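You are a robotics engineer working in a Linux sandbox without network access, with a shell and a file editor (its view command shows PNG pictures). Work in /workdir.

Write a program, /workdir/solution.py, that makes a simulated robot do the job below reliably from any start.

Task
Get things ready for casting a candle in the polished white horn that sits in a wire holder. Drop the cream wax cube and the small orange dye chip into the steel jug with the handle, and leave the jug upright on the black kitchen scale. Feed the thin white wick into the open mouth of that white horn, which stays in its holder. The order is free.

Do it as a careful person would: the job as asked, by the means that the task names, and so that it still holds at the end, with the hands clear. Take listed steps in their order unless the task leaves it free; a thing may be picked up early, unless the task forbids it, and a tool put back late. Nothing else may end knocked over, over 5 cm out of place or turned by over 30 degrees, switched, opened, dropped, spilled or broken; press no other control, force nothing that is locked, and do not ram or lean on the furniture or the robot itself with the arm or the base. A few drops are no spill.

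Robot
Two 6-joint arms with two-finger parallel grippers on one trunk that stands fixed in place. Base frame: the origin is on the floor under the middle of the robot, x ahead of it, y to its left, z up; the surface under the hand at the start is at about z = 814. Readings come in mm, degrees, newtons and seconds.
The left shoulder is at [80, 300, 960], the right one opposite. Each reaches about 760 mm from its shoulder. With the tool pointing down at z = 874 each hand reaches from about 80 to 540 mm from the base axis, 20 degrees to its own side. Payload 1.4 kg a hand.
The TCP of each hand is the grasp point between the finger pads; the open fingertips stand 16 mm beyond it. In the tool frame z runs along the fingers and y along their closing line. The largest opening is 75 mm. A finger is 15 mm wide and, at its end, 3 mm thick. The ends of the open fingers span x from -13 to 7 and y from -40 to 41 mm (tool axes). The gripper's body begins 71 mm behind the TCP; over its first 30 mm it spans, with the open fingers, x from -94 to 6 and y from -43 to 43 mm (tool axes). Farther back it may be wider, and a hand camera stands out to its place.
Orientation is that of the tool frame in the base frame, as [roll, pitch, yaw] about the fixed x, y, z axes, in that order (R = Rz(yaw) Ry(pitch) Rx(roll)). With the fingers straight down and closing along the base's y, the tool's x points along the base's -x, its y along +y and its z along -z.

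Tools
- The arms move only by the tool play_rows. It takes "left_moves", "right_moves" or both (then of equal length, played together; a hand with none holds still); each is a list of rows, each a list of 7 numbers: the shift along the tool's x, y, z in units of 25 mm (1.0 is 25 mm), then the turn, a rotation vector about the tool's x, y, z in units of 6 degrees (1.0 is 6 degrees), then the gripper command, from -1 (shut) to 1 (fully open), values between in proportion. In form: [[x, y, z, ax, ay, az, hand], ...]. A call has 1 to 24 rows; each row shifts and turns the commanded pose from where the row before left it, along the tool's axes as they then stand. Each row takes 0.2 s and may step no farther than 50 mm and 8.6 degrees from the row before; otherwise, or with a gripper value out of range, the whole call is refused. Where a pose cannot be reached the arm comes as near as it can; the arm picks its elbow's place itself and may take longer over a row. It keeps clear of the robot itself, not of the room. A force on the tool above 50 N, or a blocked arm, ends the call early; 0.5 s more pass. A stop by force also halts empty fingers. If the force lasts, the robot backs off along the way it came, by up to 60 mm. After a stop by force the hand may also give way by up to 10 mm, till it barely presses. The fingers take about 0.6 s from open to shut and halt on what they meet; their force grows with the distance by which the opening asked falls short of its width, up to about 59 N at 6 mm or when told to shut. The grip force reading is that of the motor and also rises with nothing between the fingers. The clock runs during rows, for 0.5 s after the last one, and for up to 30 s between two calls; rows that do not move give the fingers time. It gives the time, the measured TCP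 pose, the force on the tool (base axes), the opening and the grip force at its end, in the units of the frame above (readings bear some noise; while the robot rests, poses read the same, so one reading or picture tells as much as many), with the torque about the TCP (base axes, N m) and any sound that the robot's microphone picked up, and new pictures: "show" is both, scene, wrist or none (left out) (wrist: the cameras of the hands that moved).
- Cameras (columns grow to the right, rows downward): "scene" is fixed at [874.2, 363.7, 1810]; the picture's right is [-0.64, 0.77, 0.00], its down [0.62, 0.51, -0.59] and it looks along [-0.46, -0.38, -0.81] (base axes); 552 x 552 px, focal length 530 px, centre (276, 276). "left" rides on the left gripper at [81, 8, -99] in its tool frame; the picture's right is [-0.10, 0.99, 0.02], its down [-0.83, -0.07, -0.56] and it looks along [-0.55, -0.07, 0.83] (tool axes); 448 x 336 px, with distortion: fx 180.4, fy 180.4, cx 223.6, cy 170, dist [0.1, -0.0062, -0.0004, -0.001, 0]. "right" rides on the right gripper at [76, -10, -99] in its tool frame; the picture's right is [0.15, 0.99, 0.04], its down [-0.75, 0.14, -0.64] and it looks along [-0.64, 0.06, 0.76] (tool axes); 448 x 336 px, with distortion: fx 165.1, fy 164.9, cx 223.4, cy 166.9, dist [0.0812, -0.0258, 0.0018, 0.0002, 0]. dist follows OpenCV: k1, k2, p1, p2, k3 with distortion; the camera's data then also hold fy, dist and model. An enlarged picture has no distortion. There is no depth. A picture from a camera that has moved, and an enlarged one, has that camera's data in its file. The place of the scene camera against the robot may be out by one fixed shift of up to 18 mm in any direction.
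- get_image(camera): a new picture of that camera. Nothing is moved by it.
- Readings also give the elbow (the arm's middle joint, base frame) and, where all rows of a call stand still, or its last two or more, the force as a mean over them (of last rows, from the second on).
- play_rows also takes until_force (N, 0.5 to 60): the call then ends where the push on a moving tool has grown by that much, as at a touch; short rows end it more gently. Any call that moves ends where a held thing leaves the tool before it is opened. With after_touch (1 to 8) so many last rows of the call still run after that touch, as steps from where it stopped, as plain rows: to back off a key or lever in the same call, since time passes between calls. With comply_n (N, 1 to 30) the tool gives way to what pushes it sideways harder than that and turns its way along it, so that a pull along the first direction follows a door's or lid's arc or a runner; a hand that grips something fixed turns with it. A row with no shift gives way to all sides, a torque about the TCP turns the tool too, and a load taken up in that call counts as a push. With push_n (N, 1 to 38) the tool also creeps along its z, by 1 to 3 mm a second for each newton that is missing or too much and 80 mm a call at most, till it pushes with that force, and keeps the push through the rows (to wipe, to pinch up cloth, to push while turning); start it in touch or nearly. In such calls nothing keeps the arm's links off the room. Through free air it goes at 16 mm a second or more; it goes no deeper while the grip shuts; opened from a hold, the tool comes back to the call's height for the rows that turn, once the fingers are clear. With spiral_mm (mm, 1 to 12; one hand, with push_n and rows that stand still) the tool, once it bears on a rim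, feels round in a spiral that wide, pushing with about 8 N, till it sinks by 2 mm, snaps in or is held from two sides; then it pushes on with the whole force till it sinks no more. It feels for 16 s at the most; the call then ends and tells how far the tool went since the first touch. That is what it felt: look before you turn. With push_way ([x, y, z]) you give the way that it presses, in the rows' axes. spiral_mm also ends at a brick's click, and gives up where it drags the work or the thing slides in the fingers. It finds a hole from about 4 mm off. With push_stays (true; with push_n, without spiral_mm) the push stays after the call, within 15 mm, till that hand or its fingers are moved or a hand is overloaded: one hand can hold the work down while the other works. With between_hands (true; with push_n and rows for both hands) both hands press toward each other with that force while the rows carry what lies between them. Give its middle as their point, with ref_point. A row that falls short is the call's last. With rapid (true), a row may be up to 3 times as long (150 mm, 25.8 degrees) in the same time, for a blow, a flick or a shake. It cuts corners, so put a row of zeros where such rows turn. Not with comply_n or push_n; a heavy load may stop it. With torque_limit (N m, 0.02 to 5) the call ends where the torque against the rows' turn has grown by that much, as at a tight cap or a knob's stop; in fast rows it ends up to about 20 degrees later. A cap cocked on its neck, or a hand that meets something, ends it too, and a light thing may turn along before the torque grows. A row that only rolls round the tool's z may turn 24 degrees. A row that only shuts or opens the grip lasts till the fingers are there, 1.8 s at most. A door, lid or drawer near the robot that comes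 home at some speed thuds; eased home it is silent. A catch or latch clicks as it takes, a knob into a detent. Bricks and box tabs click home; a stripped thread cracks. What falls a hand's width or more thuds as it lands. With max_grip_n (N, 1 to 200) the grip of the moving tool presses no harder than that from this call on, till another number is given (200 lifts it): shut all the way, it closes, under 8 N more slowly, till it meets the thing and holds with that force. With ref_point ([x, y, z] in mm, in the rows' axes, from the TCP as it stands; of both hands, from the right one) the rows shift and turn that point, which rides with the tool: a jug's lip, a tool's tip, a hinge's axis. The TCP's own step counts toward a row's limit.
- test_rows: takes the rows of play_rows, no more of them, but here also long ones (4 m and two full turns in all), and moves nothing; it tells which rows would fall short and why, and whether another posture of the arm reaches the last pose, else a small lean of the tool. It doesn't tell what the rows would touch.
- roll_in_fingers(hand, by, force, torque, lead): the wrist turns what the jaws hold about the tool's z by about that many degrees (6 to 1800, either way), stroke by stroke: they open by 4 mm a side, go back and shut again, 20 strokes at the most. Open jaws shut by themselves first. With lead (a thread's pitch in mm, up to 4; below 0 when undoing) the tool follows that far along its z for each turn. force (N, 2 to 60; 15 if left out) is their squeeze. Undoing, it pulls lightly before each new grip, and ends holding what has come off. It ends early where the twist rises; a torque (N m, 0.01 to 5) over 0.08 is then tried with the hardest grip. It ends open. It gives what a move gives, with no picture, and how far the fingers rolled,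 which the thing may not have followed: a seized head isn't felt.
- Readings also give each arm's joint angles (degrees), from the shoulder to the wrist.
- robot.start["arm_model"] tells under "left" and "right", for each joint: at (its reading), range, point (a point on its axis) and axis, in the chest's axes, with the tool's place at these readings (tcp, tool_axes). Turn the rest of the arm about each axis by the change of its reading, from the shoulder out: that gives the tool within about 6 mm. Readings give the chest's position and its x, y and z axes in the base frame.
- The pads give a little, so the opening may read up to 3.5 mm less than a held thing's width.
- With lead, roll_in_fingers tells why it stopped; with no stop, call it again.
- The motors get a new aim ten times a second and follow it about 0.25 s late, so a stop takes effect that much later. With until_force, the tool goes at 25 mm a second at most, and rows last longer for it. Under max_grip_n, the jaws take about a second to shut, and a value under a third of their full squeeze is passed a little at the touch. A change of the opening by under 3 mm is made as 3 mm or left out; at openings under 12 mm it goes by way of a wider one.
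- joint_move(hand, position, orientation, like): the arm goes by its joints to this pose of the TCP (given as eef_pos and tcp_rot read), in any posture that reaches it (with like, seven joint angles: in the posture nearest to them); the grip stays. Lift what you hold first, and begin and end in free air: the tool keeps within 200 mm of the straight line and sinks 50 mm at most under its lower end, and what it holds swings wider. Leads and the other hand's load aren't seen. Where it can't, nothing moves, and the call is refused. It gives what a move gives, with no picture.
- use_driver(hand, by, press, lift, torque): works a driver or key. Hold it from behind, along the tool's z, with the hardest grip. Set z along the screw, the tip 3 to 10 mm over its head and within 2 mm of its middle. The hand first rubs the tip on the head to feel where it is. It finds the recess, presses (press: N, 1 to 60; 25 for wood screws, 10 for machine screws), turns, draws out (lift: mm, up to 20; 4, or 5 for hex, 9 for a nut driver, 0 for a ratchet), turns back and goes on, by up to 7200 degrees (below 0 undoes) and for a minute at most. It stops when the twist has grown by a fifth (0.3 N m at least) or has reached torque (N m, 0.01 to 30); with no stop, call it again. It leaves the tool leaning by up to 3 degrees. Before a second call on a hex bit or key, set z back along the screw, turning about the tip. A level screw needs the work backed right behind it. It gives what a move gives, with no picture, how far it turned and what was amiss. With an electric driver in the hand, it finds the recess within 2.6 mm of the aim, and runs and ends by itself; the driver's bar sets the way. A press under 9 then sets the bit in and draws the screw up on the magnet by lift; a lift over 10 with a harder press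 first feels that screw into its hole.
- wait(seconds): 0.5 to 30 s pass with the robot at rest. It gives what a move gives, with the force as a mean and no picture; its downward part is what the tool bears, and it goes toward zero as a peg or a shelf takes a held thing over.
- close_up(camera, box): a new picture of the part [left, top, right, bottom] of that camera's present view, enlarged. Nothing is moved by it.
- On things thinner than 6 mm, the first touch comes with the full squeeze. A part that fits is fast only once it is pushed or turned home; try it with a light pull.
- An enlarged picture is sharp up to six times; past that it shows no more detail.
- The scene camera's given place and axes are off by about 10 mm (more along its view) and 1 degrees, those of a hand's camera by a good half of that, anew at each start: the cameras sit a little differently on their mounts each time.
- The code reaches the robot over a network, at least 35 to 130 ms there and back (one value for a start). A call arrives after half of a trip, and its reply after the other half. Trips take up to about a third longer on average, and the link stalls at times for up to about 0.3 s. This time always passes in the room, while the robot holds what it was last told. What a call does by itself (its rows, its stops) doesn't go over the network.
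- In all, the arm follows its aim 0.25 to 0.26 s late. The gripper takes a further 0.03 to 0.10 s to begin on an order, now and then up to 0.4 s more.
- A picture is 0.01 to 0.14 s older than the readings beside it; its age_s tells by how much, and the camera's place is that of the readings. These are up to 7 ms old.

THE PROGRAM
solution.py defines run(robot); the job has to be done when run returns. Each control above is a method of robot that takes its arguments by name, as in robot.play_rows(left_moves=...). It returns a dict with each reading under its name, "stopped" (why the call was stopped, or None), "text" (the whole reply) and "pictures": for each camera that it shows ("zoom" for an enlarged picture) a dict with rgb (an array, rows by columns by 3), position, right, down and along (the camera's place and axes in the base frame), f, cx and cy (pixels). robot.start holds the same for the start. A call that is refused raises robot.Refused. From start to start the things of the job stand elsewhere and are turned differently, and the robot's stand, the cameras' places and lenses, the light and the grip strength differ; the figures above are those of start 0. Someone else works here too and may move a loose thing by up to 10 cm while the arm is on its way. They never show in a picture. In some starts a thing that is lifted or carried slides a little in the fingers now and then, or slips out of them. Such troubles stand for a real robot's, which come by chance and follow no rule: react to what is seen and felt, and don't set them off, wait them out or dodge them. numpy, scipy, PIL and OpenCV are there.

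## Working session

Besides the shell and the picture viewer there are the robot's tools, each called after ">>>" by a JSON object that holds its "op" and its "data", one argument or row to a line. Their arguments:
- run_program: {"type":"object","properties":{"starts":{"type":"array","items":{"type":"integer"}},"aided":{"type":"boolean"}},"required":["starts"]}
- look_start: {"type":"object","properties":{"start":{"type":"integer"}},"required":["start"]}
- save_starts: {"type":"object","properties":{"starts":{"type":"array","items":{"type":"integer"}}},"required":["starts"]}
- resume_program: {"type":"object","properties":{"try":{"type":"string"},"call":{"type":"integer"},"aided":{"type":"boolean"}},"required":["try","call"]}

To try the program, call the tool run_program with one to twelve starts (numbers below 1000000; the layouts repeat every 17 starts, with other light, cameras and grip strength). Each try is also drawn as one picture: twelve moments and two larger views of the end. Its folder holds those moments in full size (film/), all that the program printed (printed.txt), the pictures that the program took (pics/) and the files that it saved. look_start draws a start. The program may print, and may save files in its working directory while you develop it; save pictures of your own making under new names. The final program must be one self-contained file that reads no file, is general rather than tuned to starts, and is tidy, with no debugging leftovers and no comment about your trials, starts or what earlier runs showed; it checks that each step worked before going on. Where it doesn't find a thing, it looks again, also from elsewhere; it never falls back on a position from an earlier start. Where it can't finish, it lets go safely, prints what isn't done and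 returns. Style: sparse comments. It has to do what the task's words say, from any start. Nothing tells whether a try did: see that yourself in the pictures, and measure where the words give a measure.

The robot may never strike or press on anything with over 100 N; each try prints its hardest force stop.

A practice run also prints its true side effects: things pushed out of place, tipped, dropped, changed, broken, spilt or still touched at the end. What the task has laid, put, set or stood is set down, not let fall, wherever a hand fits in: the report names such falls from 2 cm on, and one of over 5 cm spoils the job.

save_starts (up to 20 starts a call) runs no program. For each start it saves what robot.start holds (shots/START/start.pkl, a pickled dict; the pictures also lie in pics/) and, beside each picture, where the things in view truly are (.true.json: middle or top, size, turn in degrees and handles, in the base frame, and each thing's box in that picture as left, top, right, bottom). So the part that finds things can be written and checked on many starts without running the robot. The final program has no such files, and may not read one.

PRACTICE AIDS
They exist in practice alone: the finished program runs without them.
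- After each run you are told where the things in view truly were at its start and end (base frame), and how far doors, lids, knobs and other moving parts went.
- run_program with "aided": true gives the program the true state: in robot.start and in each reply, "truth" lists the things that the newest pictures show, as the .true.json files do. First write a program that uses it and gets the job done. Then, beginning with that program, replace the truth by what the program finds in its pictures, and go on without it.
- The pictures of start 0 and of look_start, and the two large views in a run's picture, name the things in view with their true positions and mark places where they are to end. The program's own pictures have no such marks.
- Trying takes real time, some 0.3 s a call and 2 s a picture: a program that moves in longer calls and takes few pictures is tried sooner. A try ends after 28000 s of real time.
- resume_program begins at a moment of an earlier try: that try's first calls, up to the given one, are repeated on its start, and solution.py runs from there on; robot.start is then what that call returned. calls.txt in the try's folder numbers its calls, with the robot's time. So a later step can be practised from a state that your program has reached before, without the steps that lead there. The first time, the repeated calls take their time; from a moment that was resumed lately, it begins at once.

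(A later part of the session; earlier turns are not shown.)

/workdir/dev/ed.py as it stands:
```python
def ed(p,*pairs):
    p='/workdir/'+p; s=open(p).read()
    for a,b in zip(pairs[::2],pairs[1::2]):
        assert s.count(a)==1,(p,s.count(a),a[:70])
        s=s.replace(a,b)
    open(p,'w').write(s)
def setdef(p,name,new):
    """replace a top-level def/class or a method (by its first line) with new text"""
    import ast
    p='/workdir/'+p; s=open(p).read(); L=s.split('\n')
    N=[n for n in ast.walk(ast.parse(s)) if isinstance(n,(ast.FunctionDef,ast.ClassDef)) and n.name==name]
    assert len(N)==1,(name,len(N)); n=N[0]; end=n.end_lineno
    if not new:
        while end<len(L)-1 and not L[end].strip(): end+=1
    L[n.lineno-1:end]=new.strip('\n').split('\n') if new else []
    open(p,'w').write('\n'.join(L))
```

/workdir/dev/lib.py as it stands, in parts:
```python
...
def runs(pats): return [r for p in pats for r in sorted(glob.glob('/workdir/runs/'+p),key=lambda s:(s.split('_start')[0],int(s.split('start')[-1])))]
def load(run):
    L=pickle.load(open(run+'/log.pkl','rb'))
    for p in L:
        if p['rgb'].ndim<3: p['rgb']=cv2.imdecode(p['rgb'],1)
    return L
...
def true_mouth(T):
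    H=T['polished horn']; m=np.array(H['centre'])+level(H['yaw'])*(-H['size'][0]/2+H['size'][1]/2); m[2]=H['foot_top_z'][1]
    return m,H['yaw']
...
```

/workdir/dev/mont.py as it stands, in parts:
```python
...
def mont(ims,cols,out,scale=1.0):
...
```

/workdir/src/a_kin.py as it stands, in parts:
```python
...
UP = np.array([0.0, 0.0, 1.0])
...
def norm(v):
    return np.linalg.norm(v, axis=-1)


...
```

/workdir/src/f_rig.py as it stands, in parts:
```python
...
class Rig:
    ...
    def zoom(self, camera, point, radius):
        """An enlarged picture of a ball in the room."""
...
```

>>> {"op": "run_program", "data": {
  "starts": [204,205,206,207,208,209,210,211,212],
  "aided": false
}}

```text
start 204: the program ran to its end; ended at 191 s after 153 calls; force stops 0; side effects: none; picture: runs/022_start204/film.png
truly, at the start (base frame, mm): wax cube middle [528.0, -94.0, 827.0], turned 95.0 degrees; big wax jug middle [381.0, 222.0, 877.0], turned 32.0 degrees; dye chip middle [354.0, 27.0, 819.0], turned -167.0 degrees; kitchen scale pan top [498.0, -264.0, 832.0], turned -66.0 degrees; tabbed wick middle [586.0, -122.0, 866.0], turned -102.0 degrees; polished horn middle [755.0, -25.0, 953.0], turned -14.0 degrees; kitchen scale tare button middle [429.0, -352.0, 833.0], slid to -0.0 (shut 0.0, open 2.0); kitchen scale middle [482.0, -271.0, 823.0], turned -66.0 degrees; dye tray middle [527.0, 173.0, 818.0], turned -126.0 degrees; stirring stick middle [565.0, 486.0, 817.0], turned -68.0 degrees; slotted wick bar middle [623.0, -326.0, 817.0], turned -87.0 degrees; slotted wick bar middle [613.0, -207.0, 817.0], turned -82.0 degrees; lighter button middle [661.0, -301.0, 837.0], slid to -0.0 (shut 0.0, open 6.0); lighter safety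 slide middle [663.0, -274.0, 836.0], slid to -0.0 (shut 0.0, open 6.0); wax tray middle [723.0, 156.0, 823.0], turned -91.0 degrees; long lighter middle [661.0, -316.0, 824.0], turned -93.0 degrees
truly, at the end (base frame, mm): wax cube middle [487.0, -240.0, 851.0], turned -102.0 degrees; big wax jug middle [516.0, -266.0, 895.0], turned -6.0 degrees; dye chip middle [489.0, -286.0, 841.0], turned 123.0 degrees; kitchen scale pan top [498.0, -264.0, 832.0], turned -66.0 degrees; tabbed wick middle [664.0, -1.0, 999.0], turned -92.0 degrees; polished horn middle [755.0, -25.0, 953.0], turned -14.0 degrees; kitchen scale tare button middle [429.0, -352.0, 833.0], slid to -0.0 (shut 0.0, open 2.0); kitchen scale middle [482.0, -271.0, 823.0], turned -66.0 degrees; dye tray middle [527.0, 173.0, 818.0], turned -126.0 degrees; stirring stick middle [565.0, 486.0, 817.0], turned -68.0 degrees; cow horn middle [401.0, -665.0, 832.0], turned -99.0 degrees; slotted wick bar middle [623.0, -326.0, 817.0], turned -87.0 degrees; lighter button middle [661.0, -301.0, 837.0], slid to -0.0 (shut 0.0, open 6.0); slotted wick bar middle [613.0, -207.0, 817.0], turned -82.0 degrees; lighter safety slide middle [663.0, -274.0, 836.0], slid to -0.0 (shut 0.0, open 6.0); long lighter middle [661.0, -316.0, 824.0], turned -93.0 degrees
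truly, parts that move: kitchen scale tare button slides from 0 (shut) to 2 (open) mm: -0 at the start, -0 to -0 on the way, -0 at the end; lighter button slides from 0 (shut) to 6 (open) mm: -0 at the start, -0 to -0 on the way, -0 at the end; lighter safety slide slides from 0 (shut) to 6 (open) mm: -0 at the start, -0 to -0 on the way, -0 at the end
Done.

start 205: the program ran to its end; ended at 185 s after 152 calls; force stops 0; side effects: none; picture: runs/022_start205/film.png
truly, at the start (base frame, mm): wax cube middle [475.0, -39.0, 847.0], turned -13.0 degrees; big wax jug middle [395.0, 144.0, 898.0], turned 136.0 degrees; dye chip middle [514.0, 41.0, 839.0], turned -120.0 degrees; kitchen scale pan top [402.0, -294.0, 852.0], turned -105.0 degrees; tabbed wick middle [541.0, -162.0, 887.0], turned -101.0 degrees; polished horn middle [746.0, -120.0, 975.0], turned -16.0 degrees; kitchen scale middle [385.0, -289.0, 843.0], turned -105.0 degrees; kitchen scale tare button middle [291.0, -320.0, 853.0], slid to -0.0 (shut 0.0, open 2.0); slotted wick bar middle [554.0, -252.0, 837.0], turned 87.0 degrees; slotted wick bar middle [535.0, -404.0, 837.0], turned -67.0 degrees; funnel middle [485.0, 339.0, 895.0], turned -89.0 degrees; lighter button middle [594.0, -294.0, 858.0], slid to -0.0 (shut 0.0, open 6.0); lighter safety slide middle [597.0, -267.0, 856.0], slid to -0.0 (shut 0.0, open 6.0); long lighter middle [592.0, -309.0, 844.0], turned -96.0 degrees; candle snuffer middle [662.0, -377.0, 852.0], turned -98.0 degrees; dye tray middle [565.0, 205.0, 838.0], turned -85.0 degrees
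truly, at the end (base frame, mm): wax cube middle [400.0, -274.0, 869.0], turned -82.0 degrees; big wax jug middle [412.0, -270.0, 916.0], turned 57.0 degrees; kitchen scale pan top [402.0, -294.0, 852.0], turned -105.0 degrees; polished horn middle [746.0, -120.0, 975.0], turned -16.0 degrees; kitchen scale tare button middle [291.0, -320.0, 853.0], slid to -0.0 (shut 0.0, open 2.0); funnel middle [485.0, 339.0, 895.0], turned -89.0 degrees; kitchen scale middle [385.0, -289.0, 843.0], turned -105.0 degrees; oil bottle cap middle [439.0, -577.0, 974.0], turned 146.0 degrees; linseed oil bottle middle [439.0, -577.0, 906.0], turned 146.0 degrees; slotted wick bar middle [535.0, -404.0, 837.0], turned -67.0 degrees; slotted wick bar middle [554.0, -252.0, 837.0], turned 87.0 degrees; lighter button middle [594.0, -294.0, 858.0], slid to -0.0 (shut 0.0, open 6.0); lighter safety slide middle [597.0, -267.0, 856.0], slid to -0.0 (shut 0.0, open 6.0); dye tray middle [565.0, 205.0, 838.0], turned -85.0 degrees; long lighter middle [592.0, -309.0, 844.0], turned -96.0 degrees; cow horn middle [255.0, -671.0, 852.0], turned -110.0 degrees
truly, parts that move: kitchen scale tare button slides from 0 (shut) to 2 (open) mm: -0 at the start, -0 to -0 on the way, -0 at the end; lighter button slides from 0 (shut) to 6 (open) mm: -0 at the start, -0 to -0 on the way, -0 at the end; lighter safety slide slides from 0 (shut) to 6 (open) mm: -0 at the start, -0 to -0 on the way, -0 at the end
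Done.

start 206: the program ran to its end; ended at 172 s after 144 calls; force stops 0; side effects: none; picture: runs/022_start206/film.png
truly, at the start (base frame, mm): wax cube middle [480.0, 32.0, 806.0], turned 11.0 degrees; big wax jug middle [406.0, 165.0, 855.0], turned -52.0 degrees; dye chip middle [380.0, 43.0, 798.0], turned -122.0 degrees; kitchen scale pan top [435.0, -207.0, 810.0], turned -108.0 degrees; tabbed wick middle [541.0, -120.0, 844.0], turned -104.0 degrees; polished horn middle [710.0, -55.0, 929.0], turned -18.0 degrees; kitchen scale tare button middle [327.0, -226.0, 811.0], slid to -0.0 (shut 0.0, open 2.0); kitchen scale middle [419.0, -202.0, 802.0], turned -108.0 degrees; linseed oil bottle middle [416.0, -438.0, 863.0], turned -5.0 degrees; oil bottle cap middle [416.0, -438.0, 927.0], turned -5.0 degrees; funnel middle [446.0, 420.0, 852.0], turned -159.0 degrees; slotted wick bar middle [535.0, -369.0, 796.0], turned -78.0 degrees; slotted wick bar middle [554.0, -193.0, 796.0], turned -94.0 degrees; dye tray middle [566.0, 218.0, 797.0], turned -144.0 degrees; lighter button middle [601.0, -236.0, 816.0], slid to -0.0 (shut 0.0, open 6.0); lighter safety slide middle [604.0, -210.0, 815.0], slid to -0.0 (shut 0.0, open 6.0)
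truly, at the end (base frame, mm): wax cube middle [432.0, -204.0, 827.0], turned -77.0 degrees; big wax jug middle [423.0, -225.0, 872.0], turned -110.0 degrees; dye chip middle [433.0, -212.0, 844.0], turned -168.0 degrees; kitchen scale pan top [435.0, -207.0, 810.0], turned -108.0 degrees; tabbed wick middle [623.0, -28.0, 974.0], turned -100.0 degrees; polished horn middle [710.0, -55.0, 929.0], turned -18.0 degrees; oil bottle cap middle [416.0, -438.0, 927.0], turned -5.0 degrees; linseed oil bottle middle [416.0, -438.0, 863.0], turned -5.0 degrees; funnel middle [446.0, 420.0, 852.0], turned -159.0 degrees; kitchen scale tare button middle [327.0, -226.0, 811.0], slid to -0.0 (shut 0.0, open 2.0); kitchen scale middle [419.0, -202.0, 802.0], turned -108.0 degrees; cow horn middle [263.0, -590.0, 811.0], turned -110.0 degrees; slotted wick bar middle [535.0, -369.0, 796.0], turned -78.0 degrees; lighter button middle [601.0, -236.0, 816.0], slid to -0.0 (shut 0.0, open 6.0); slotted wick bar middle [554.0, -193.0, 796.0], turned -94.0 degrees; dye tray middle [566.0, 218.0, 797.0], turned -144.0 degrees
truly, parts that move: kitchen scale tare button slides from 0 (shut) to 2 (open) mm: -0 at the start, -0 to -0 on the way, -0 at the end; lighter button slides from 0 (shut) to 6 (open) mm: -0 at the start, -0 to -0 on the way, -0 at the end; lighter safety slide slides from 0 (shut) to 6 (open) mm: -0 at the start, -0 to -0 on the way, -0 at the end
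Done.

start 207: the program ran to its end; ended at 222 s after 180 calls; force stops 0; side effects: none; picture: runs/022_start207/film.png
truly, at the start (base frame, mm): wax cube middle [456.0, 29.0, 822.0], turned 132.0 degrees; big wax jug middle [485.0, 202.0, 872.0], turned 120.0 degrees; dye chip middle [417.0, -78.0, 814.0], turned -69.0 degrees; kitchen scale pan top [441.0, -218.0, 826.0], turned -113.0 degrees; tabbed wick middle [583.0, -91.0, 860.0], turned -112.0 degrees; polished horn middle [780.0, -58.0, 946.0], turned -20.0 degrees; kitchen scale middle [425.0, -211.0, 818.0], turned -113.0 degrees; kitchen scale tare button middle [330.0, -227.0, 827.0], slid to -0.0 (shut 0.0, open 2.0); slotted wick bar middle [562.0, -315.0, 812.0], turned -116.0 degrees; funnel middle [484.0, -492.0, 869.0], turned 111.0 degrees; lighter button middle [626.0, -271.0, 832.0], slid to -0.0 (shut 0.0, open 6.0); slotted wick bar middle [591.0, -189.0, 812.0], turned -94.0 degrees; dye tray middle [611.0, 232.0, 813.0], turned -62.0 degrees; lighter safety slide middle [629.0, -245.0, 831.0], slid to -0.0 (shut 0.0, open 6.0); long lighter middle [624.0, -286.0, 819.0], turned -96.0 degrees; cow horn middle [297.0, -593.0, 827.0], turned -110.0 degrees
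truly, at the end (base frame, mm): wax cube middle [430.0, -205.0, 845.0], turned -15.0 degrees; big wax jug middle [447.0, -197.0, 889.0], turned 65.0 degrees; dye chip middle [402.0, -218.0, 836.0], turned -86.0 degrees; kitchen scale pan top [441.0, -218.0, 826.0], turned -113.0 degrees; tabbed wick middle [692.0, -26.0, 992.0], turned -106.0 degrees; polished horn middle [780.0, -58.0, 946.0], turned -20.0 degrees; kitchen scale tare button middle [330.0, -227.0, 827.0], slid to -0.0 (shut 0.0, open 2.0); funnel middle [484.0, -492.0, 869.0], turned 111.0 degrees; kitchen scale middle [425.0, -211.0, 818.0], turned -113.0 degrees; cow horn middle [297.0, -593.0, 827.0], turned -110.0 degrees; slotted wick bar middle [562.0, -315.0, 812.0], turned -116.0 degrees; lighter button middle [626.0, -271.0, 832.0], slid to -0.0 (shut 0.0, open 6.0); dye tray middle [611.0, 232.0, 813.0], turned -62.0 degrees; lighter safety slide middle [629.0, -245.0, 831.0], slid to -0.0 (shut 0.0, open 6.0); slotted wick bar middle [591.0, -189.0, 812.0], turned -94.0 degrees; long lighter middle [624.0, -286.0, 819.0], turned -96.0 degrees
truly, parts that move: kitchen scale tare button slides from 0 (shut) to 2 (open) mm: -0 at the start, -0 to -0 on the way, -0 at the end; lighter button slides from 0 (shut) to 6 (open) mm: -0 at the start, -0 to -0 on the way, -0 at the end; lighter safety slide slides from 0 (shut) to 6 (open) mm: -0 at the start, -0 to -0 on the way, -0 at the end
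Done.

start 208: the program ran to its end; ended at 194 s after 146 calls; force stops 0; side effects: none; picture: runs/022_start208/film.png
truly, at the start (base frame, mm): wax cube middle [316.0, 60.0, 804.0], turned -157.0 degrees; big wax jug middle [411.0, 139.0, 853.0], turned 112.0 degrees; dye chip middle [387.0, -34.0, 796.0], turned -10.0 degrees; kitchen scale pan top [452.0, -161.0, 808.0], turned -65.0 degrees; tabbed wick middle [573.0, -42.0, 841.0], turned -98.0 degrees; polished horn middle [727.0, 61.0, 926.0], turned 12.0 degrees; kitchen scale tare button middle [386.0, -248.0, 809.0], slid to -0.0 (shut 0.0, open 2.0); kitchen scale middle [437.0, -168.0, 800.0], turned -65.0 degrees; dye tray middle [530.0, 208.0, 795.0], turned -108.0 degrees; funnel middle [551.0, -451.0, 849.0], turned -80.0 degrees; slotted wick bar middle [594.0, -259.0, 794.0], turned -71.0 degrees; cow horn middle [395.0, -560.0, 809.0], turned -98.0 degrees; lighter button middle [635.0, -174.0, 814.0], slid to -0.0 (shut 0.0, open 6.0); slotted wick bar middle [589.0, -111.0, 794.0], turned -81.0 degrees; lighter safety slide middle [632.0, -148.0, 812.0], slid to -0.0 (shut 0.0, open 6.0); long lighter middle [637.0, -188.0, 801.0], turned -84.0 degrees
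truly, at the end (base frame, mm): wax cube middle [452.0, -169.0, 825.0], turned -174.0 degrees; big wax jug middle [461.0, -140.0, 869.0], turned 54.0 degrees; dye chip middle [446.0, -129.0, 817.0], turned 96.0 degrees; kitchen scale pan top [452.0, -161.0, 808.0], turned -65.0 degrees; tabbed wick middle [638.0, 45.0, 970.0], turned -123.0 degrees; polished horn middle [727.0, 61.0, 926.0], turned 12.0 degrees; kitchen scale tare button middle [386.0, -248.0, 809.0], slid to -0.0 (shut 0.0, open 2.0); cow horn middle [395.0, -560.0, 809.0], turned -98.0 degrees; funnel middle [551.0, -451.0, 849.0], turned -80.0 degrees; kitchen scale middle [437.0, -168.0, 800.0], turned -65.0 degrees; dye tray middle [530.0, 208.0, 795.0], turned -108.0 degrees; slotted wick bar middle [594.0, -259.0, 794.0], turned -71.0 degrees; stirring stick middle [467.0, 599.0, 794.0], turned -55.0 degrees; lighter button middle [635.0, -174.0, 814.0], slid to -0.0 (shut 0.0, open 6.0); lighter safety slide middle [632.0, -148.0, 812.0], slid to -0.0 (shut 0.0, open 6.0); slotted wick bar middle [589.0, -111.0, 794.0], turned -81.0 degrees
truly, parts that move: kitchen scale tare button slides from 0 (shut) to 2 (open) mm: -0 at the start, -0 to -0 on the way, -0 at the end; lighter button slides from 0 (shut) to 6 (open) mm: -0 at the start, -0 to -0 on the way, -0 at the end; lighter safety slide slides from 0 (shut) to 6 (open) mm: -0 at the start, -0 to -0 on the way, -0 at the end
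Done.

start 209: the program ran to its end; ended at 229 s after 189 calls; force stops 0; side effects: none; picture: runs/022_start209/film.png
truly, at the start (base frame, mm): wax cube middle [407.0, 34.0, 790.0], turned -170.0 degrees; big wax jug middle [357.0, 267.0, 839.0], turned -151.0 degrees; dye chip middle [443.0, 209.0, 782.0], turned -175.0 degrees; kitchen scale pan top [483.0, -78.0, 794.0], turned -84.0 degrees; tabbed wick middle [584.0, 18.0, 827.0], turned -82.0 degrees; polished horn middle [742.0, 103.0, 911.0], turned 22.0 degrees; dye tray middle [523.0, 279.0, 781.0], turned -25.0 degrees; cow horn middle [423.0, -505.0, 795.0], turned -97.0 degrees; kitchen scale tare button middle [393.0, -138.0, 795.0], slid to -0.0 (shut 0.0, open 2.0); wax tray middle [693.0, 331.0, 786.0], turned -83.0 degrees; slotted wick bar middle [583.0, -225.0, 780.0], turned -114.0 degrees; funnel middle [401.0, 501.0, 835.0], turned -108.0 degrees; kitchen scale middle [467.0, -80.0, 786.0], turned -84.0 degrees; stirring stick middle [521.0, 595.0, 780.0], turned -86.0 degrees; oak horn stand middle [738.0, 101.0, 868.0], turned 22.0 degrees; lighter button middle [658.0, -117.0, 800.0], slid to -0.0 (shut 0.0, open 6.0)
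truly, at the end (base frame, mm): wax cube middle [486.0, -94.0, 811.0], turned -79.0 degrees; big wax jug middle [465.0, -68.0, 855.0], turned 148.0 degrees; kitchen scale pan top [483.0, -78.0, 794.0], turned -84.0 degrees; polished horn middle [742.0, 103.0, 911.0], turned 22.0 degrees; funnel middle [401.0, 501.0, 835.0], turned -108.0 degrees; cow horn middle [423.0, -505.0, 795.0], turned -97.0 degrees; dye tray middle [523.0, 279.0, 781.0], turned -25.0 degrees; kitchen scale tare button middle [393.0, -138.0, 795.0], slid to -0.0 (shut 0.0, open 2.0); slotted wick bar middle [583.0, -225.0, 780.0], turned -114.0 degrees; kitchen scale middle [467.0, -80.0, 786.0], turned -84.0 degrees; stirring stick middle [521.0, 595.0, 780.0], turned -86.0 degrees
truly, parts that move: kitchen scale tare button slides from 0 (shut) to 2 (open) mm: -0 at the start, -0 to -0 on the way, -0 at the end; lighter button slides from 0 (shut) to 6 (open) mm: -0 at the start, -0 to -0 on the way, -0 at the end; lighter safety slide slides from 0 (shut) to 6 (open) mm: -0 at the start, -0 to -0 on the way, -0 at the end
Done.

start 210: the program ran to its end; ended at 186 s after 149 calls; force stops 0; side effects: none; picture: runs/022_start210/film.png
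truly, at the start (base frame, mm): wax cube middle [327.0, 52.0, 832.0], turned -39.0 degrees; big wax jug middle [389.0, 206.0, 883.0], turned -8.0 degrees; dye chip middle [548.0, 71.0, 824.0], turned 115.0 degrees; kitchen scale pan top [438.0, -173.0, 837.0], turned -99.0 degrees; tabbed wick middle [586.0, -28.0, 871.0], turned -104.0 degrees; polished horn middle [734.0, 56.0, 959.0], turned -9.0 degrees; dye tray middle [534.0, 254.0, 823.0], turned -63.0 degrees; kitchen scale tare button middle [331.0, -209.0, 838.0], slid to -0.0 (shut 0.0, open 2.0); linseed oil bottle middle [420.0, 419.0, 890.0], turned -101.0 degrees; kitchen scale middle [421.0, -170.0, 828.0], turned -99.0 degrees; oil bottle cap middle [420.0, 419.0, 957.0], turned -101.0 degrees; slotted wick bar middle [559.0, -274.0, 822.0], turned -140.0 degrees; funnel middle [529.0, -420.0, 879.0], turned -104.0 degrees; wax tray middle [691.0, 329.0, 828.0], turned -65.0 degrees; lighter button middle [633.0, -186.0, 842.0], slid to -0.0 (shut 0.0, open 6.0); slotted wick bar middle [590.0, -119.0, 822.0], turned -84.0 degrees
truly, at the end (base frame, mm): wax cube middle [443.0, -182.0, 854.0], turned -43.0 degrees; big wax jug middle [453.0, -186.0, 900.0], turned -35.0 degrees; dye chip middle [408.0, -150.0, 846.0], turned 47.0 degrees; kitchen scale pan top [438.0, -173.0, 837.0], turned -99.0 degrees; tabbed wick middle [640.0, 73.0, 1005.0], turned -102.0 degrees; polished horn middle [734.0, 57.0, 959.0], turned -9.0 degrees; oil bottle cap middle [420.0, 419.0, 957.0], turned -101.0 degrees; linseed oil bottle middle [420.0, 419.0, 890.0], turned -101.0 degrees; kitchen scale tare button middle [331.0, -209.0, 838.0], slid to -0.0 (shut 0.0, open 2.0); funnel middle [529.0, -420.0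, 879.0], turned -104.0 degrees; cow horn middle [362.0, -574.0, 837.0], turned -101.0 degrees; kitchen scale middle [421.0, -170.0, 828.0], turned -99.0 degrees; dye tray middle [534.0, 254.0, 823.0], turned -63.0 degrees; slotted wick bar middle [559.0, -274.0, 822.0], turned -140.0 degrees; stirring stick middle [516.0, 577.0, 822.0], turned -87.0 degrees; lighter button middle [633.0, -186.0, 842.0], slid to -0.0 (shut 0.0, open 6.0)
truly, parts that move: kitchen scale tare button slides from 0 (shut) to 2 (open) mm: -0 at the start, -0 to -0 on the way, -0 at the end; lighter button slides from 0 (shut) to 6 (open) mm: -0 at the start, -0 to -0 on the way, -0 at the end; lighter safety slide slides from 0 (shut) to 6 (open) mm: -0 at the start, -0 to -0 on the way, -0 at the end
Done.

start 211: the program ran to its end; ended at 267 s after 239 calls; force stops 0; side effects: none; picture: runs/022_start211/film.png
truly, at the start (base frame, mm): wax cube middle [420.0, -21.0, 812.0], turned -68.0 degrees; big wax jug middle [483.0, 286.0, 863.0], turned 151.0 degrees; dye chip middle [544.0, 92.0, 804.0], turned 135.0 degrees; kitchen scale pan top [537.0, -118.0, 817.0], turned -79.0 degrees; tabbed wick middle [651.0, -20.0, 851.0], turned -104.0 degrees; polished horn middle [817.0, 11.0, 938.0], turned 6.0 degrees; kitchen scale tare button middle [451.0, -189.0, 818.0], slid to -0.0 (shut 0.0, open 2.0); funnel middle [510.0, -387.0, 859.0], turned -176.0 degrees; cow horn middle [381.0, -537.0, 817.0], turned -108.0 degrees; kitchen scale middle [521.0, -122.0, 808.0], turned -79.0 degrees; linseed oil bottle middle [583.0, 442.0, 870.0], turned -175.0 degrees; oil bottle cap middle [583.0, 442.0, 936.0], turned -175.0 degrees; dye tray middle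 [649.0, 274.0, 804.0], turned -95.0 degrees; slotted wick bar middle [650.0, -252.0, 802.0], turned -102.0 degrees; slotted wick bar middle [663.0, -121.0, 802.0], turned -92.0 degrees; lighter button middle [706.0, -180.0, 823.0], slid to -0.0 (shut 0.0, open 6.0)
truly, at the end (base frame, mm): big wax jug middle [518.0, -102.0, 880.0], turned 138.0 degrees; dye chip middle [510.0, -90.0, 826.0], turned 151.0 degrees; kitchen scale pan top [537.0, -118.0, 817.0], turned -79.0 degrees; polished horn middle [817.0, 11.0, 938.0], turned 6.0 degrees; oil bottle cap middle [583.0, 442.0, 936.0], turned -175.0 degrees; funnel middle [510.0, -387.0, 859.0], turned -176.0 degrees; cow horn middle [381.0, -537.0, 817.0], turned -108.0 degrees; linseed oil bottle middle [583.0, 442.0, 870.0], turned -175.0 degrees; kitchen scale tare button middle [451.0, -189.0, 818.0], slid to -0.0 (shut 0.0, open 2.0); kitchen scale middle [521.0, -122.0, 808.0], turned -79.0 degrees; dye tray middle [649.0, 274.0, 804.0], turned -95.0 degrees; slotted wick bar middle [650.0, -252.0, 802.0], turned -102.0 degrees
truly, parts that move: kitchen scale tare button slides from 0 (shut) to 2 (open) mm: -0 at the start, -0 to -0 on the way, -0 at the end; lighter button slides from 0 (shut) to 6 (open) mm: -0 at the start, -0 to -0 on the way, -0 at the end; lighter safety slide slides from 0 (shut) to 6 (open) mm: -0 at the start, -0 to -0 on the way, -0 at the end
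Looking again: stopped in row 7 (left hand): the held thing left the tool; the commanded pose is now the measured one
Done.

start 212: the program ran to its end; ended at 351 s after 310 calls; force stops 0; side effects: none; picture: runs/022_start212/film.png
truly, at the start (base frame, mm): wax cube middle [370.0, -62.0, 831.0], turned -24.0 degrees; big wax jug middle [474.0, 279.0, 881.0], turned -68.0 degrees; dye chip middle [483.0, -28.0, 823.0], turned -12.0 degrees; kitchen scale pan top [449.0, -205.0, 836.0], turned -97.0 degrees; tabbed wick middle [570.0, -59.0, 870.0], turned -92.0 degrees; polished horn middle [773.0, 29.0, 957.0], turned -4.0 degrees; kitchen scale tare button middle [344.0, -245.0, 837.0], slid to -0.0 (shut 0.0, open 2.0); kitchen scale middle [432.0, -203.0, 827.0], turned -97.0 degrees; slotted wick bar middle [584.0, -323.0, 821.0], turned -133.0 degrees; slotted wick bar middle [602.0, -150.0, 821.0], turned 95.0 degrees; dye tray middle [564.0, 232.0, 822.0], turned -93.0 degrees; lighter button middle [674.0, -193.0, 842.0], slid to -0.0 (shut 0.0, open 6.0); lighter safety slide middle [677.0, -166.0, 840.0], slid to -0.0 (shut 0.0, open 6.0); long lighter middle [672.0, -207.0, 828.0], turned -97.0 degrees; linseed oil bottle middle [568.0, 113.0, 889.0], turned -59.0 degrees; oil bottle cap middle [568.0, 113.0, 955.0], turned -59.0 degrees
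truly, at the end (base frame, mm): big wax jug middle [436.0, -219.0, 899.0], turned -134.0 degrees; kitchen scale pan top [449.0, -205.0, 836.0], turned -97.0 degrees; tabbed wick middle [679.0, 36.0, 1002.0], turned -73.0 degrees; polished horn middle [773.0, 29.0, 957.0], turned -4.0 degrees; kitchen scale tare button middle [344.0, -245.0, 837.0], slid to -0.0 (shut 0.0, open 2.0); kitchen scale middle [432.0, -203.0, 827.0], turned -97.0 degrees; cow horn middle [367.0, -595.0, 836.0], turned -102.0 degrees; oil bottle cap middle [568.0, 113.0, 955.0], turned -59.0 degrees; slotted wick bar middle [584.0, -323.0, 821.0], turned -133.0 degrees; dye tray middle [564.0, 232.0, 822.0], turned -93.0 degrees; linseed oil bottle middle [568.0, 113.0, 889.0], turned -59.0 degrees; stirring stick middle [573.0, 565.0, 821.0], turned -53.0 degrees; slotted wick bar middle [602.0, -150.0, 821.0], turned 95.0 degrees; lighter button middle [674.0, -193.0, 842.0], slid to -0.0 (shut 0.0, open 6.0); lighter safety slide middle [677.0, -166.0, 840.0], slid to -0.0 (shut 0.0, open 6.0)
truly, parts that move: kitchen scale tare button slides from 0 (shut) to 2 (open) mm: -0 at the start, -0 to -0 on the way, -0 at the end; lighter button slides from 0 (shut) to 6 (open) mm: -0 at the start, -0 to -0 on the way, -0 at the end; lighter safety slide slides from 0 (shut) to 6 (open) mm: -0 at the start, -0 to -0 on the way, -0 at the end
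Looking again: the jug has slid in the fingers
Looking again: stopped in row 8 (left hand): the held thing left the tool; the commanded pose is now the measured one
Done.
```

View /workdir/runs/022_start211/film.png

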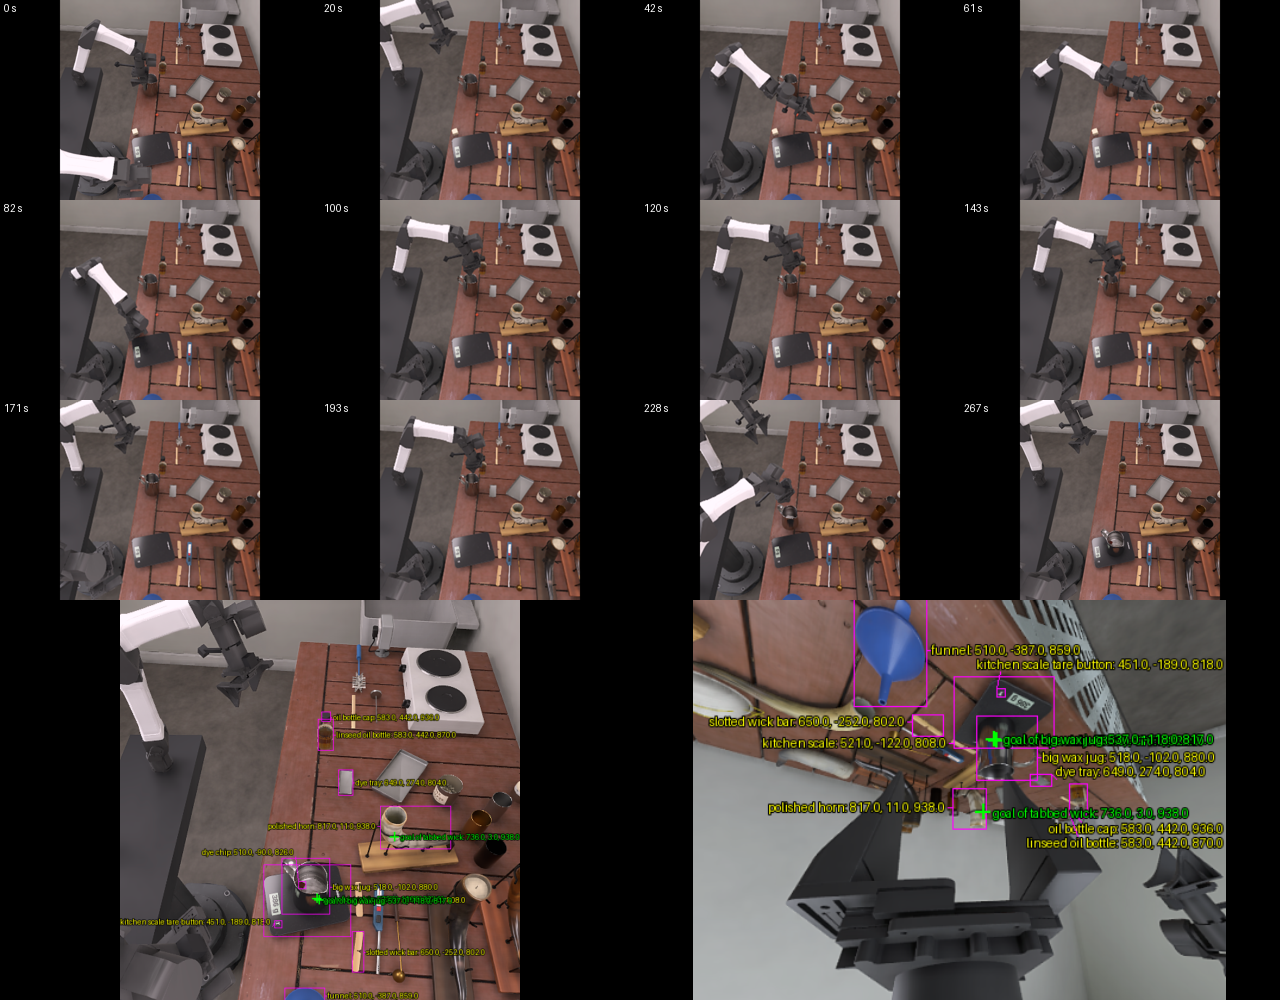

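```bash
cd /workdir && ls runs/022_start211 runs/022_start211/film; ls runs/022_start211/pics | tail -8; ls runs/022_start211/pics | wc -l; tail -12 runs/022_start211/calls.txt | cut -c1-200; cat dev/endwick.py; cat dev/mont.py; cat $(ls runs/022_start211/pics/*.json | tail -1) | head -c 900
```

```text
runs/022_start211:
calls.txt
film
film.png
pics
printed.txt
solution.py

runs/022_start211/film:
00_0s.png
01_20s.png
02_42s.png
03_61s.png
04_82s.png
05_100s.png
06_120s.png
07_143s.png
08_171s.png
09_193s.png
10_228s.png
11_267s.png
255_zoom.json
255_zoom.png
265_zoom.json
265_zoom.png
266_zoom.json
266_zoom.png
267_zoom.json
267_zoom.png
256
228 250.0 s play_rows
229 251.8 s play_rows
230 253.8 s play_rows
231 254.9 s play_rows
232 257.1 s play_rows
233 260.5 s play_rows
234 261.8 s play_rows
235 261.9 s close_up
236 262.0 s close_up
237 262.0 s close_up
238 264.1 s play_rows
239 267.1 s play_rows
# scene zoom taken after the wick was let go, for each run
exec(open('/workdir/dev/lib.py').read())
ims=[]
for run in runs(sys.argv[1:]):
    L=pickle.load(open(run+'/log.pkl','rb'))
    c=[p for p in L if p['tag']=='wick' and p['cam']=='scene']
    if not c: continue
    p=c[-1]; im=cv2.imdecode(p['rgb'],1)[...,::-1].copy()
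    im=cv2.resize(im,(276,276),interpolation=cv2.INTER_AREA); cv2.putText(im,run.split('start')[-1],(4,18),0,.6,(0,255,255),2); ims.append(im)
while len(ims)%4: ims.append(ims[0]*0)
cv2.imwrite('/workdir/dev/v.png',np.vstack([np.hstack(ims[i:i+4]) for i in range(0,len(ims),4)]))
import cv2,sys,numpy as np
def mont(ims,cols,out,scale=1.0):
    h=max(i.shape[0] for i in ims); w=max(i.shape[1] for i in ims)
    rows=(len(ims)+cols-1)//cols
    M=np.zeros((rows*h,cols*w,3),np.uint8)
    for k,i in enumerate(ims):
        if i.ndim==2: i=cv2.cvtColor(i,cv2.COLOR_GRAY2BGR)
        M[(k//cols)*h:(k//cols)*h+i.shape[0],(k%cols)*w:(k%cols)*w+i.shape[1]]=i
    if scale!=1: M=cv2.resize(M,None,fx=scale,fy=scale,interpolation=cv2.INTER_AREA if scale<1 else cv2.INTER_CUBIC)
    cv2.imwrite(out,M)
if __name__=='__main__':
    cols=int(sys.argv[1]); sc=float(sys.argv[2])
    ims=[]
    for f in sys.argv[3:]:
        i=cv2.imread(f); cv2.putText(i,f.split('/')[-1][:-4],(3,14),0,0.5,(0,255,255),1); ims.append(i)
    mont(ims,cols,'/workdir/dev/v.png',sc)
{"position": [244.6, -325.5, 1184.2], "right": [0.2677, 0.963, 0.0316], "down": [0.3816, -0.1361, 0.9142], "along": [0.8846, -0.2328, -0.404], "f": 261.8, "cx": 109.3, "cy": 255.7, "age_s": 0.019}
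```

```bash
cd /workdir && ls shots | head -50 | tr '\n' ' '; ls shots/100 shots/100/pics; cat > dev/endcheck.py <<'E'
# crops of the horn's mouth and the scale's display from a clean run's own scene zooms
exec(open('/workdir/dev/lib.py').read())
import json
def truth(n):
    for s in glob.glob('/workdir/shots/*'):
        if int(os.path.basename(s))%17==n%17:
            T={}
            for f in glob.glob(s+'/pics/*.true.json'):
                j=json.load(open(f)); j=j['things'] if isinstance(j,dict) else j
                for t in j:
                    if t['name'] in ('polished horn',) and abs(t['centre'][1])>300: continue
                    T.setdefault(t['name'],t)
            if 'polished horn' in T and 'kitchen scale' in T: return T
def cam(f):
    j=json.load(open(f)); R=np.array([j['right'],j['down'],j['along']]); e=np.array(j['position'])
    def pr(P):
        l=R@(P-e); return l[:2]/l[2]*j['f']+[j['cx'],j['cy']], l[2]/j['f']
    return e,pr
ims=[]
for run in runs(sys.argv[1:]):
    n=int(run.split('start')[-1]); T=truth(n); m,_=true_mouth(T)
    best=[]
    for f in sorted(glob.glob(run+'/pics/*zoom.json')):
        e,pr=cam(f)
        if e[2]<1500: continue
        uv,mm=pr(m); foot,_=pr(m-228*UP)
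        if norm(foot-276)<45 and (uv>10).all() and (uv<542).all() and mm<1.0 and mm>0.55: best.append((f,uv,mm))
    if not best: print(n,'none'); continue
    f,uv,mm=best[-1]; im=cv2.imread(f[:-4]+'png'); s=240/(130/mm)
    c=cv2.warpAffine(im,np.array([[s,0,120-s*uv[0]],[0,s,120-s*uv[1]]]),(240,240),flags=cv2.INTER_CUBIC)
    cv2.putText(c,str(n),(4,18),0,.6,(0,255,255),2); ims.append(c)
mont(ims,5,'/workdir/dev/v.png')
E
python dev/endcheck.py '022_*' 021_start77 021_start80
```

```text
0 1 10 100 101 102 103 104 105 106 107 108 109 11 110 111 112 113 114 115 116 117 118 119 12 120 121 122 123 124 125 126 127 128 129 13 130 131 132 133 134 135 136 137 138 139 14 15 16 17 shots/100:
pics
start.pkl

shots/100/pics:
000_left.json
000_left.png
000_left.true.json
000_right.json
000_right.png
000_right.true.json
000_scene.json
000_scene.png
000_scene.true.json
204 none
205 none
207 none
208 none
209 none
211 none
212 noneTraceback (most recent call last):
  File "/workdir/dev/endcheck.py", line 21, in <module>
    n=int(run.split('start')[-1]); T=truth(n); m,_=true_mouth(T)
                                                   ~~~~~~~~~~^^^
  File "<string>", line 26, in true_mouth
TypeError: 'NoneType' object is not subscriptable
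```

```bash
cd /workdir && ls runs/022_start211/pics | grep png | tr '\n' ' ' | head -c 1500; echo; python - <<'E'
import json,glob,cv2
for f in sorted(glob.glob('/workdir/runs/022_start211/pics/*zoom.json')):
    j=json.load(open(f))
    if j['position'][2]>1500: print(f[-14:],j['position'],j['f'],j['cx'],j['cy'],cv2.imread(f[:-4]+'png').shape)
E
head -c 600 shots/100/pics/000_scene.true.json
```

```text
000_left.png 000_right.png 000_scene.png 004_left.png 005_zoom.png 006_zoom.png 007_right.png 008_zoom.png 009_zoom.png 010_zoom.png 012_left.png 013_zoom.png 014_zoom.png 015_right.png 016_zoom.png 017_zoom.png 018_zoom.png 021_left.png 022_zoom.png 023_zoom.png 024_right.png 025_zoom.png 026_zoom.png 027_zoom.png 029_left.png 030_right.png 031_zoom.png 034_left.png 035_right.png 036_zoom.png 037_scene.png 041_zoom.png 042_zoom.png 043_zoom.png 047_zoom.png 048_zoom.png 049_zoom.png 056_zoom.png 057_zoom.png 058_zoom.png 070_zoom.png 071_zoom.png 075_zoom.png 076_zoom.png 077_zoom.png 081_zoom.png 082_zoom.png 083_zoom.png 092_zoom.png 093_zoom.png 094_zoom.png 100_zoom.png 101_zoom.png 103_zoom.png 104_zoom.png 105_zoom.png 109_zoom.png 110_zoom.png 111_zoom.png 118_zoom.png 119_zoom.png 120_zoom.png 127_zoom.png 128_zoom.png 131_zoom.png 132_zoom.png 133_zoom.png 136_zoom.png 137_zoom.png 138_zoom.png 142_zoom.png 143_zoom.png 144_zoom.png 157_left.png 158_zoom.png 159_zoom.png 160_right.png 161_zoom.png 162_zoom.png 163_zoom.png 166_left.png 167_zoom.png 168_zoom.png 169_right.png 170_zoom.png 171_zoom.png 172_zoom.png 174_left.png 175_zoom.png 176_zoom.png 177_right.png 178_zoom.png 179_zoom.png 180_zoom.png 182_left.png 183_right.png 184_zoom.png 187_left.png 188_right.png 189_zoom.png 190_scene.png 194_zoom.png 195_zoom.png 196_zoom.png 199_zoom.png 200_zoom.png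 201_zoom.png 205_zoom.png 206_zoom.png 207_zoom.png 224_zoom.png 225_zoom.png 226_zoom.png 228_zoom.png 229_
/010_zoom.json [532.0, -459.0, 1753.9] 667.0 290.2 179.5 (552, 552, 3)
/018_zoom.json [532.0, -459.0, 1753.9] 667.0 290.2 179.5 (552, 552, 3)
/027_zoom.json [532.0, -459.0, 1753.9] 667.0 290.2 179.5 (552, 552, 3)
/031_zoom.json [532.0, -459.0, 1753.9] 667.0 290.2 179.5 (552, 552, 3)
/036_zoom.json [532.0, -459.0, 1753.9] 667.0 290.2 179.5 (552, 552, 3)
/041_zoom.json [532.0, -459.0, 1753.9] 2066.5 87.8 -50.2 (552, 552, 3)
/047_zoom.json [532.0, -459.0, 1753.9] 2965.0 0.0 -192.0 (552, 552, 3)
/056_zoom.json [532.0, -459.0, 1753.9] 2217.7 -208.7 242.3 (552, 552, 3)
/070_zoom.json [532.0, -459.0, 1753.9] 1576.8 9.6 25.5 (552, 552, 3)
/075_zoom.json [532.0, -459.0, 1753.9] 2114.6 573.4 -98.4 (552, 552, 3)
/081_zoom.json [532.0, -459.0, 1753.9] 2965.0 696.0 -246.0 (552, 552, 3)
/092_zoom.json [532.0, -459.0, 1753.9] 2292.3 403.6 554.3 (552, 552, 3)
/100_zoom.json [532.0, -459.0, 1753.9] 1830.8 374.2 370.5 (552, 552, 3)
/103_zoom.json [532.0, -459.0, 1753.9] 2292.3 315.4 88.1 (552, 552, 3)
/109_zoom.json [532.0, -459.0, 1753.9] 2965.0 330.0 30.0 (552, 552, 3)
/118_zoom.json [532.0, -459.0, 1753.9] 2292.3 403.6 556.6 (552, 552, 3)
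/127_zoom.json [532.0, -459.0, 1753.9] 1830.8 374.2 370.5 (552, 552, 3)
/131_zoom.json [532.0, -459.0, 1753.9] 1073.9 321.6 -15.2 (552, 552, 3)
/136_zoom.json [532.0, -459.0, 1753.9] 2292.3 403.6 556.6 (552, 552, 3)
/142_zoom.json [532.0, -459.0, 1753.9] 2965.0 444.0 636.0 (552, 552, 3)
/163_zoom.json [532.0, -459.0, 1753.9] 665.3 304.3 180.4 (552, 552, 3)
/172_zoom.json [532.0, -459.0, 1753.9] 665.3 304.3 180.4 (552, 552, 3)
/180_zoom.json [532.0, -459.0, 1753.9] 665.3 304.3 180.4 (552, 552, 3)
/184_zoom.json [532.0, -459.0, 1753.9] 665.3 304.3 180.4 (552, 552, 3)
/189_zoom.json [532.0, -459.0, 1753.9] 665.3 304.3 180.4 (552, 552, 3)
/194_zoom.json [532.0, -459.0, 1753.9] 1073.9 321.6 -15.2 (552, 552, 3)
/199_zoom.json [532.0, -459.0, 1753.9] 2311.7 383.6 561.4 (552, 552, 3)
/205_zoom.json [532.0, -459.0, 1753.9] 2965.0 414.0 642.0 (552, 552, 3)
/224_zoom.json [532.0, -459.0, 1753.9] 1451.0 364.1 135.1 (552, 552, 3)
/228_zoom.json [532.0, -459.0, 1753.9] 1073.9 321.6 -15.2 (552, 552, 3)
/233_zoom.json [532.0, -459.0, 1753.9] 2020.6 392.5 147.2 (552, 552, 3)
/240_zoom.json [532.0, -459.0, 1753.9] 2965.0 450.0 90.0 (552, 552, 3)
/253_zoom.json [532.0, -459.0, 1753.9] 1073.9 320.6 -15.2 (552, 552, 3)
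/265_zoom.json [532.0, -459.0, 1753.9] 1286.7 307.2 -35.2 (552, 552, 3)
{"time_s": 0.0, "things": [{"name": "wax cube", "centre": [341.0, 73.0, 805.0], "size": [28.0, 28.0, 25.0], "yaw": -149.0, "tilt": 0, "foot_top_z": [793.0, 818.0], "box": [359, 367, 376, 381]}, {"name": "big wax jug", "centre": [435.0, 187.0, 855.0], "size": [141.0, 97.0, 125.0], "yaw": 131.0, "tilt": 0, "foot_top_z": [793.0, 918.0], "handles": [[389.0, 240.0, 872.0]], "box": [341, 377, 411, 467]}, {"name": "dye chip", "centre": [417.0, -47.0, 798.0], "size": [14.0, 14.0, 9.0], "yaw": -7.0, "tilt": 0, "foot_top_z": [793.0, 802.0], "box": [293, 360, 302, 368]}, {"name": "kitchen scale pan", "to
```

```bash
cd /workdir && python - <<'E'
import sys
sys.path.insert(0,'/workdir/dev')
from ed import *
ed('dev/endcheck.py',"if 'polished horn' in T and 'kitchen scale' in T: return T","if 'polished horn' in T and T['polished horn']['size'][2]>140: return T",
"if norm(foot-276)<45 and (uv>10).all() and (uv<542).all() and mm<1.0 and mm>0.55: best.append((f,uv,mm))","if 0.6<_<0.8 and norm(foot-276)<90: best.append((f,uv,mm,norm(foot-276)))",
"f,uv,mm=best[-1];","f,uv,mm,_=min(best,key=lambda b:b[3]);",
"T=truth(n); m,_=true_mouth(T)","T=truth(n)\n    if not T: print(n,'no truth'); continue\n    m,_=true_mouth(T)")
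E
python dev/endcheck.py '022_*' 021_start77 021_start80
```

```text
77 no truth
```

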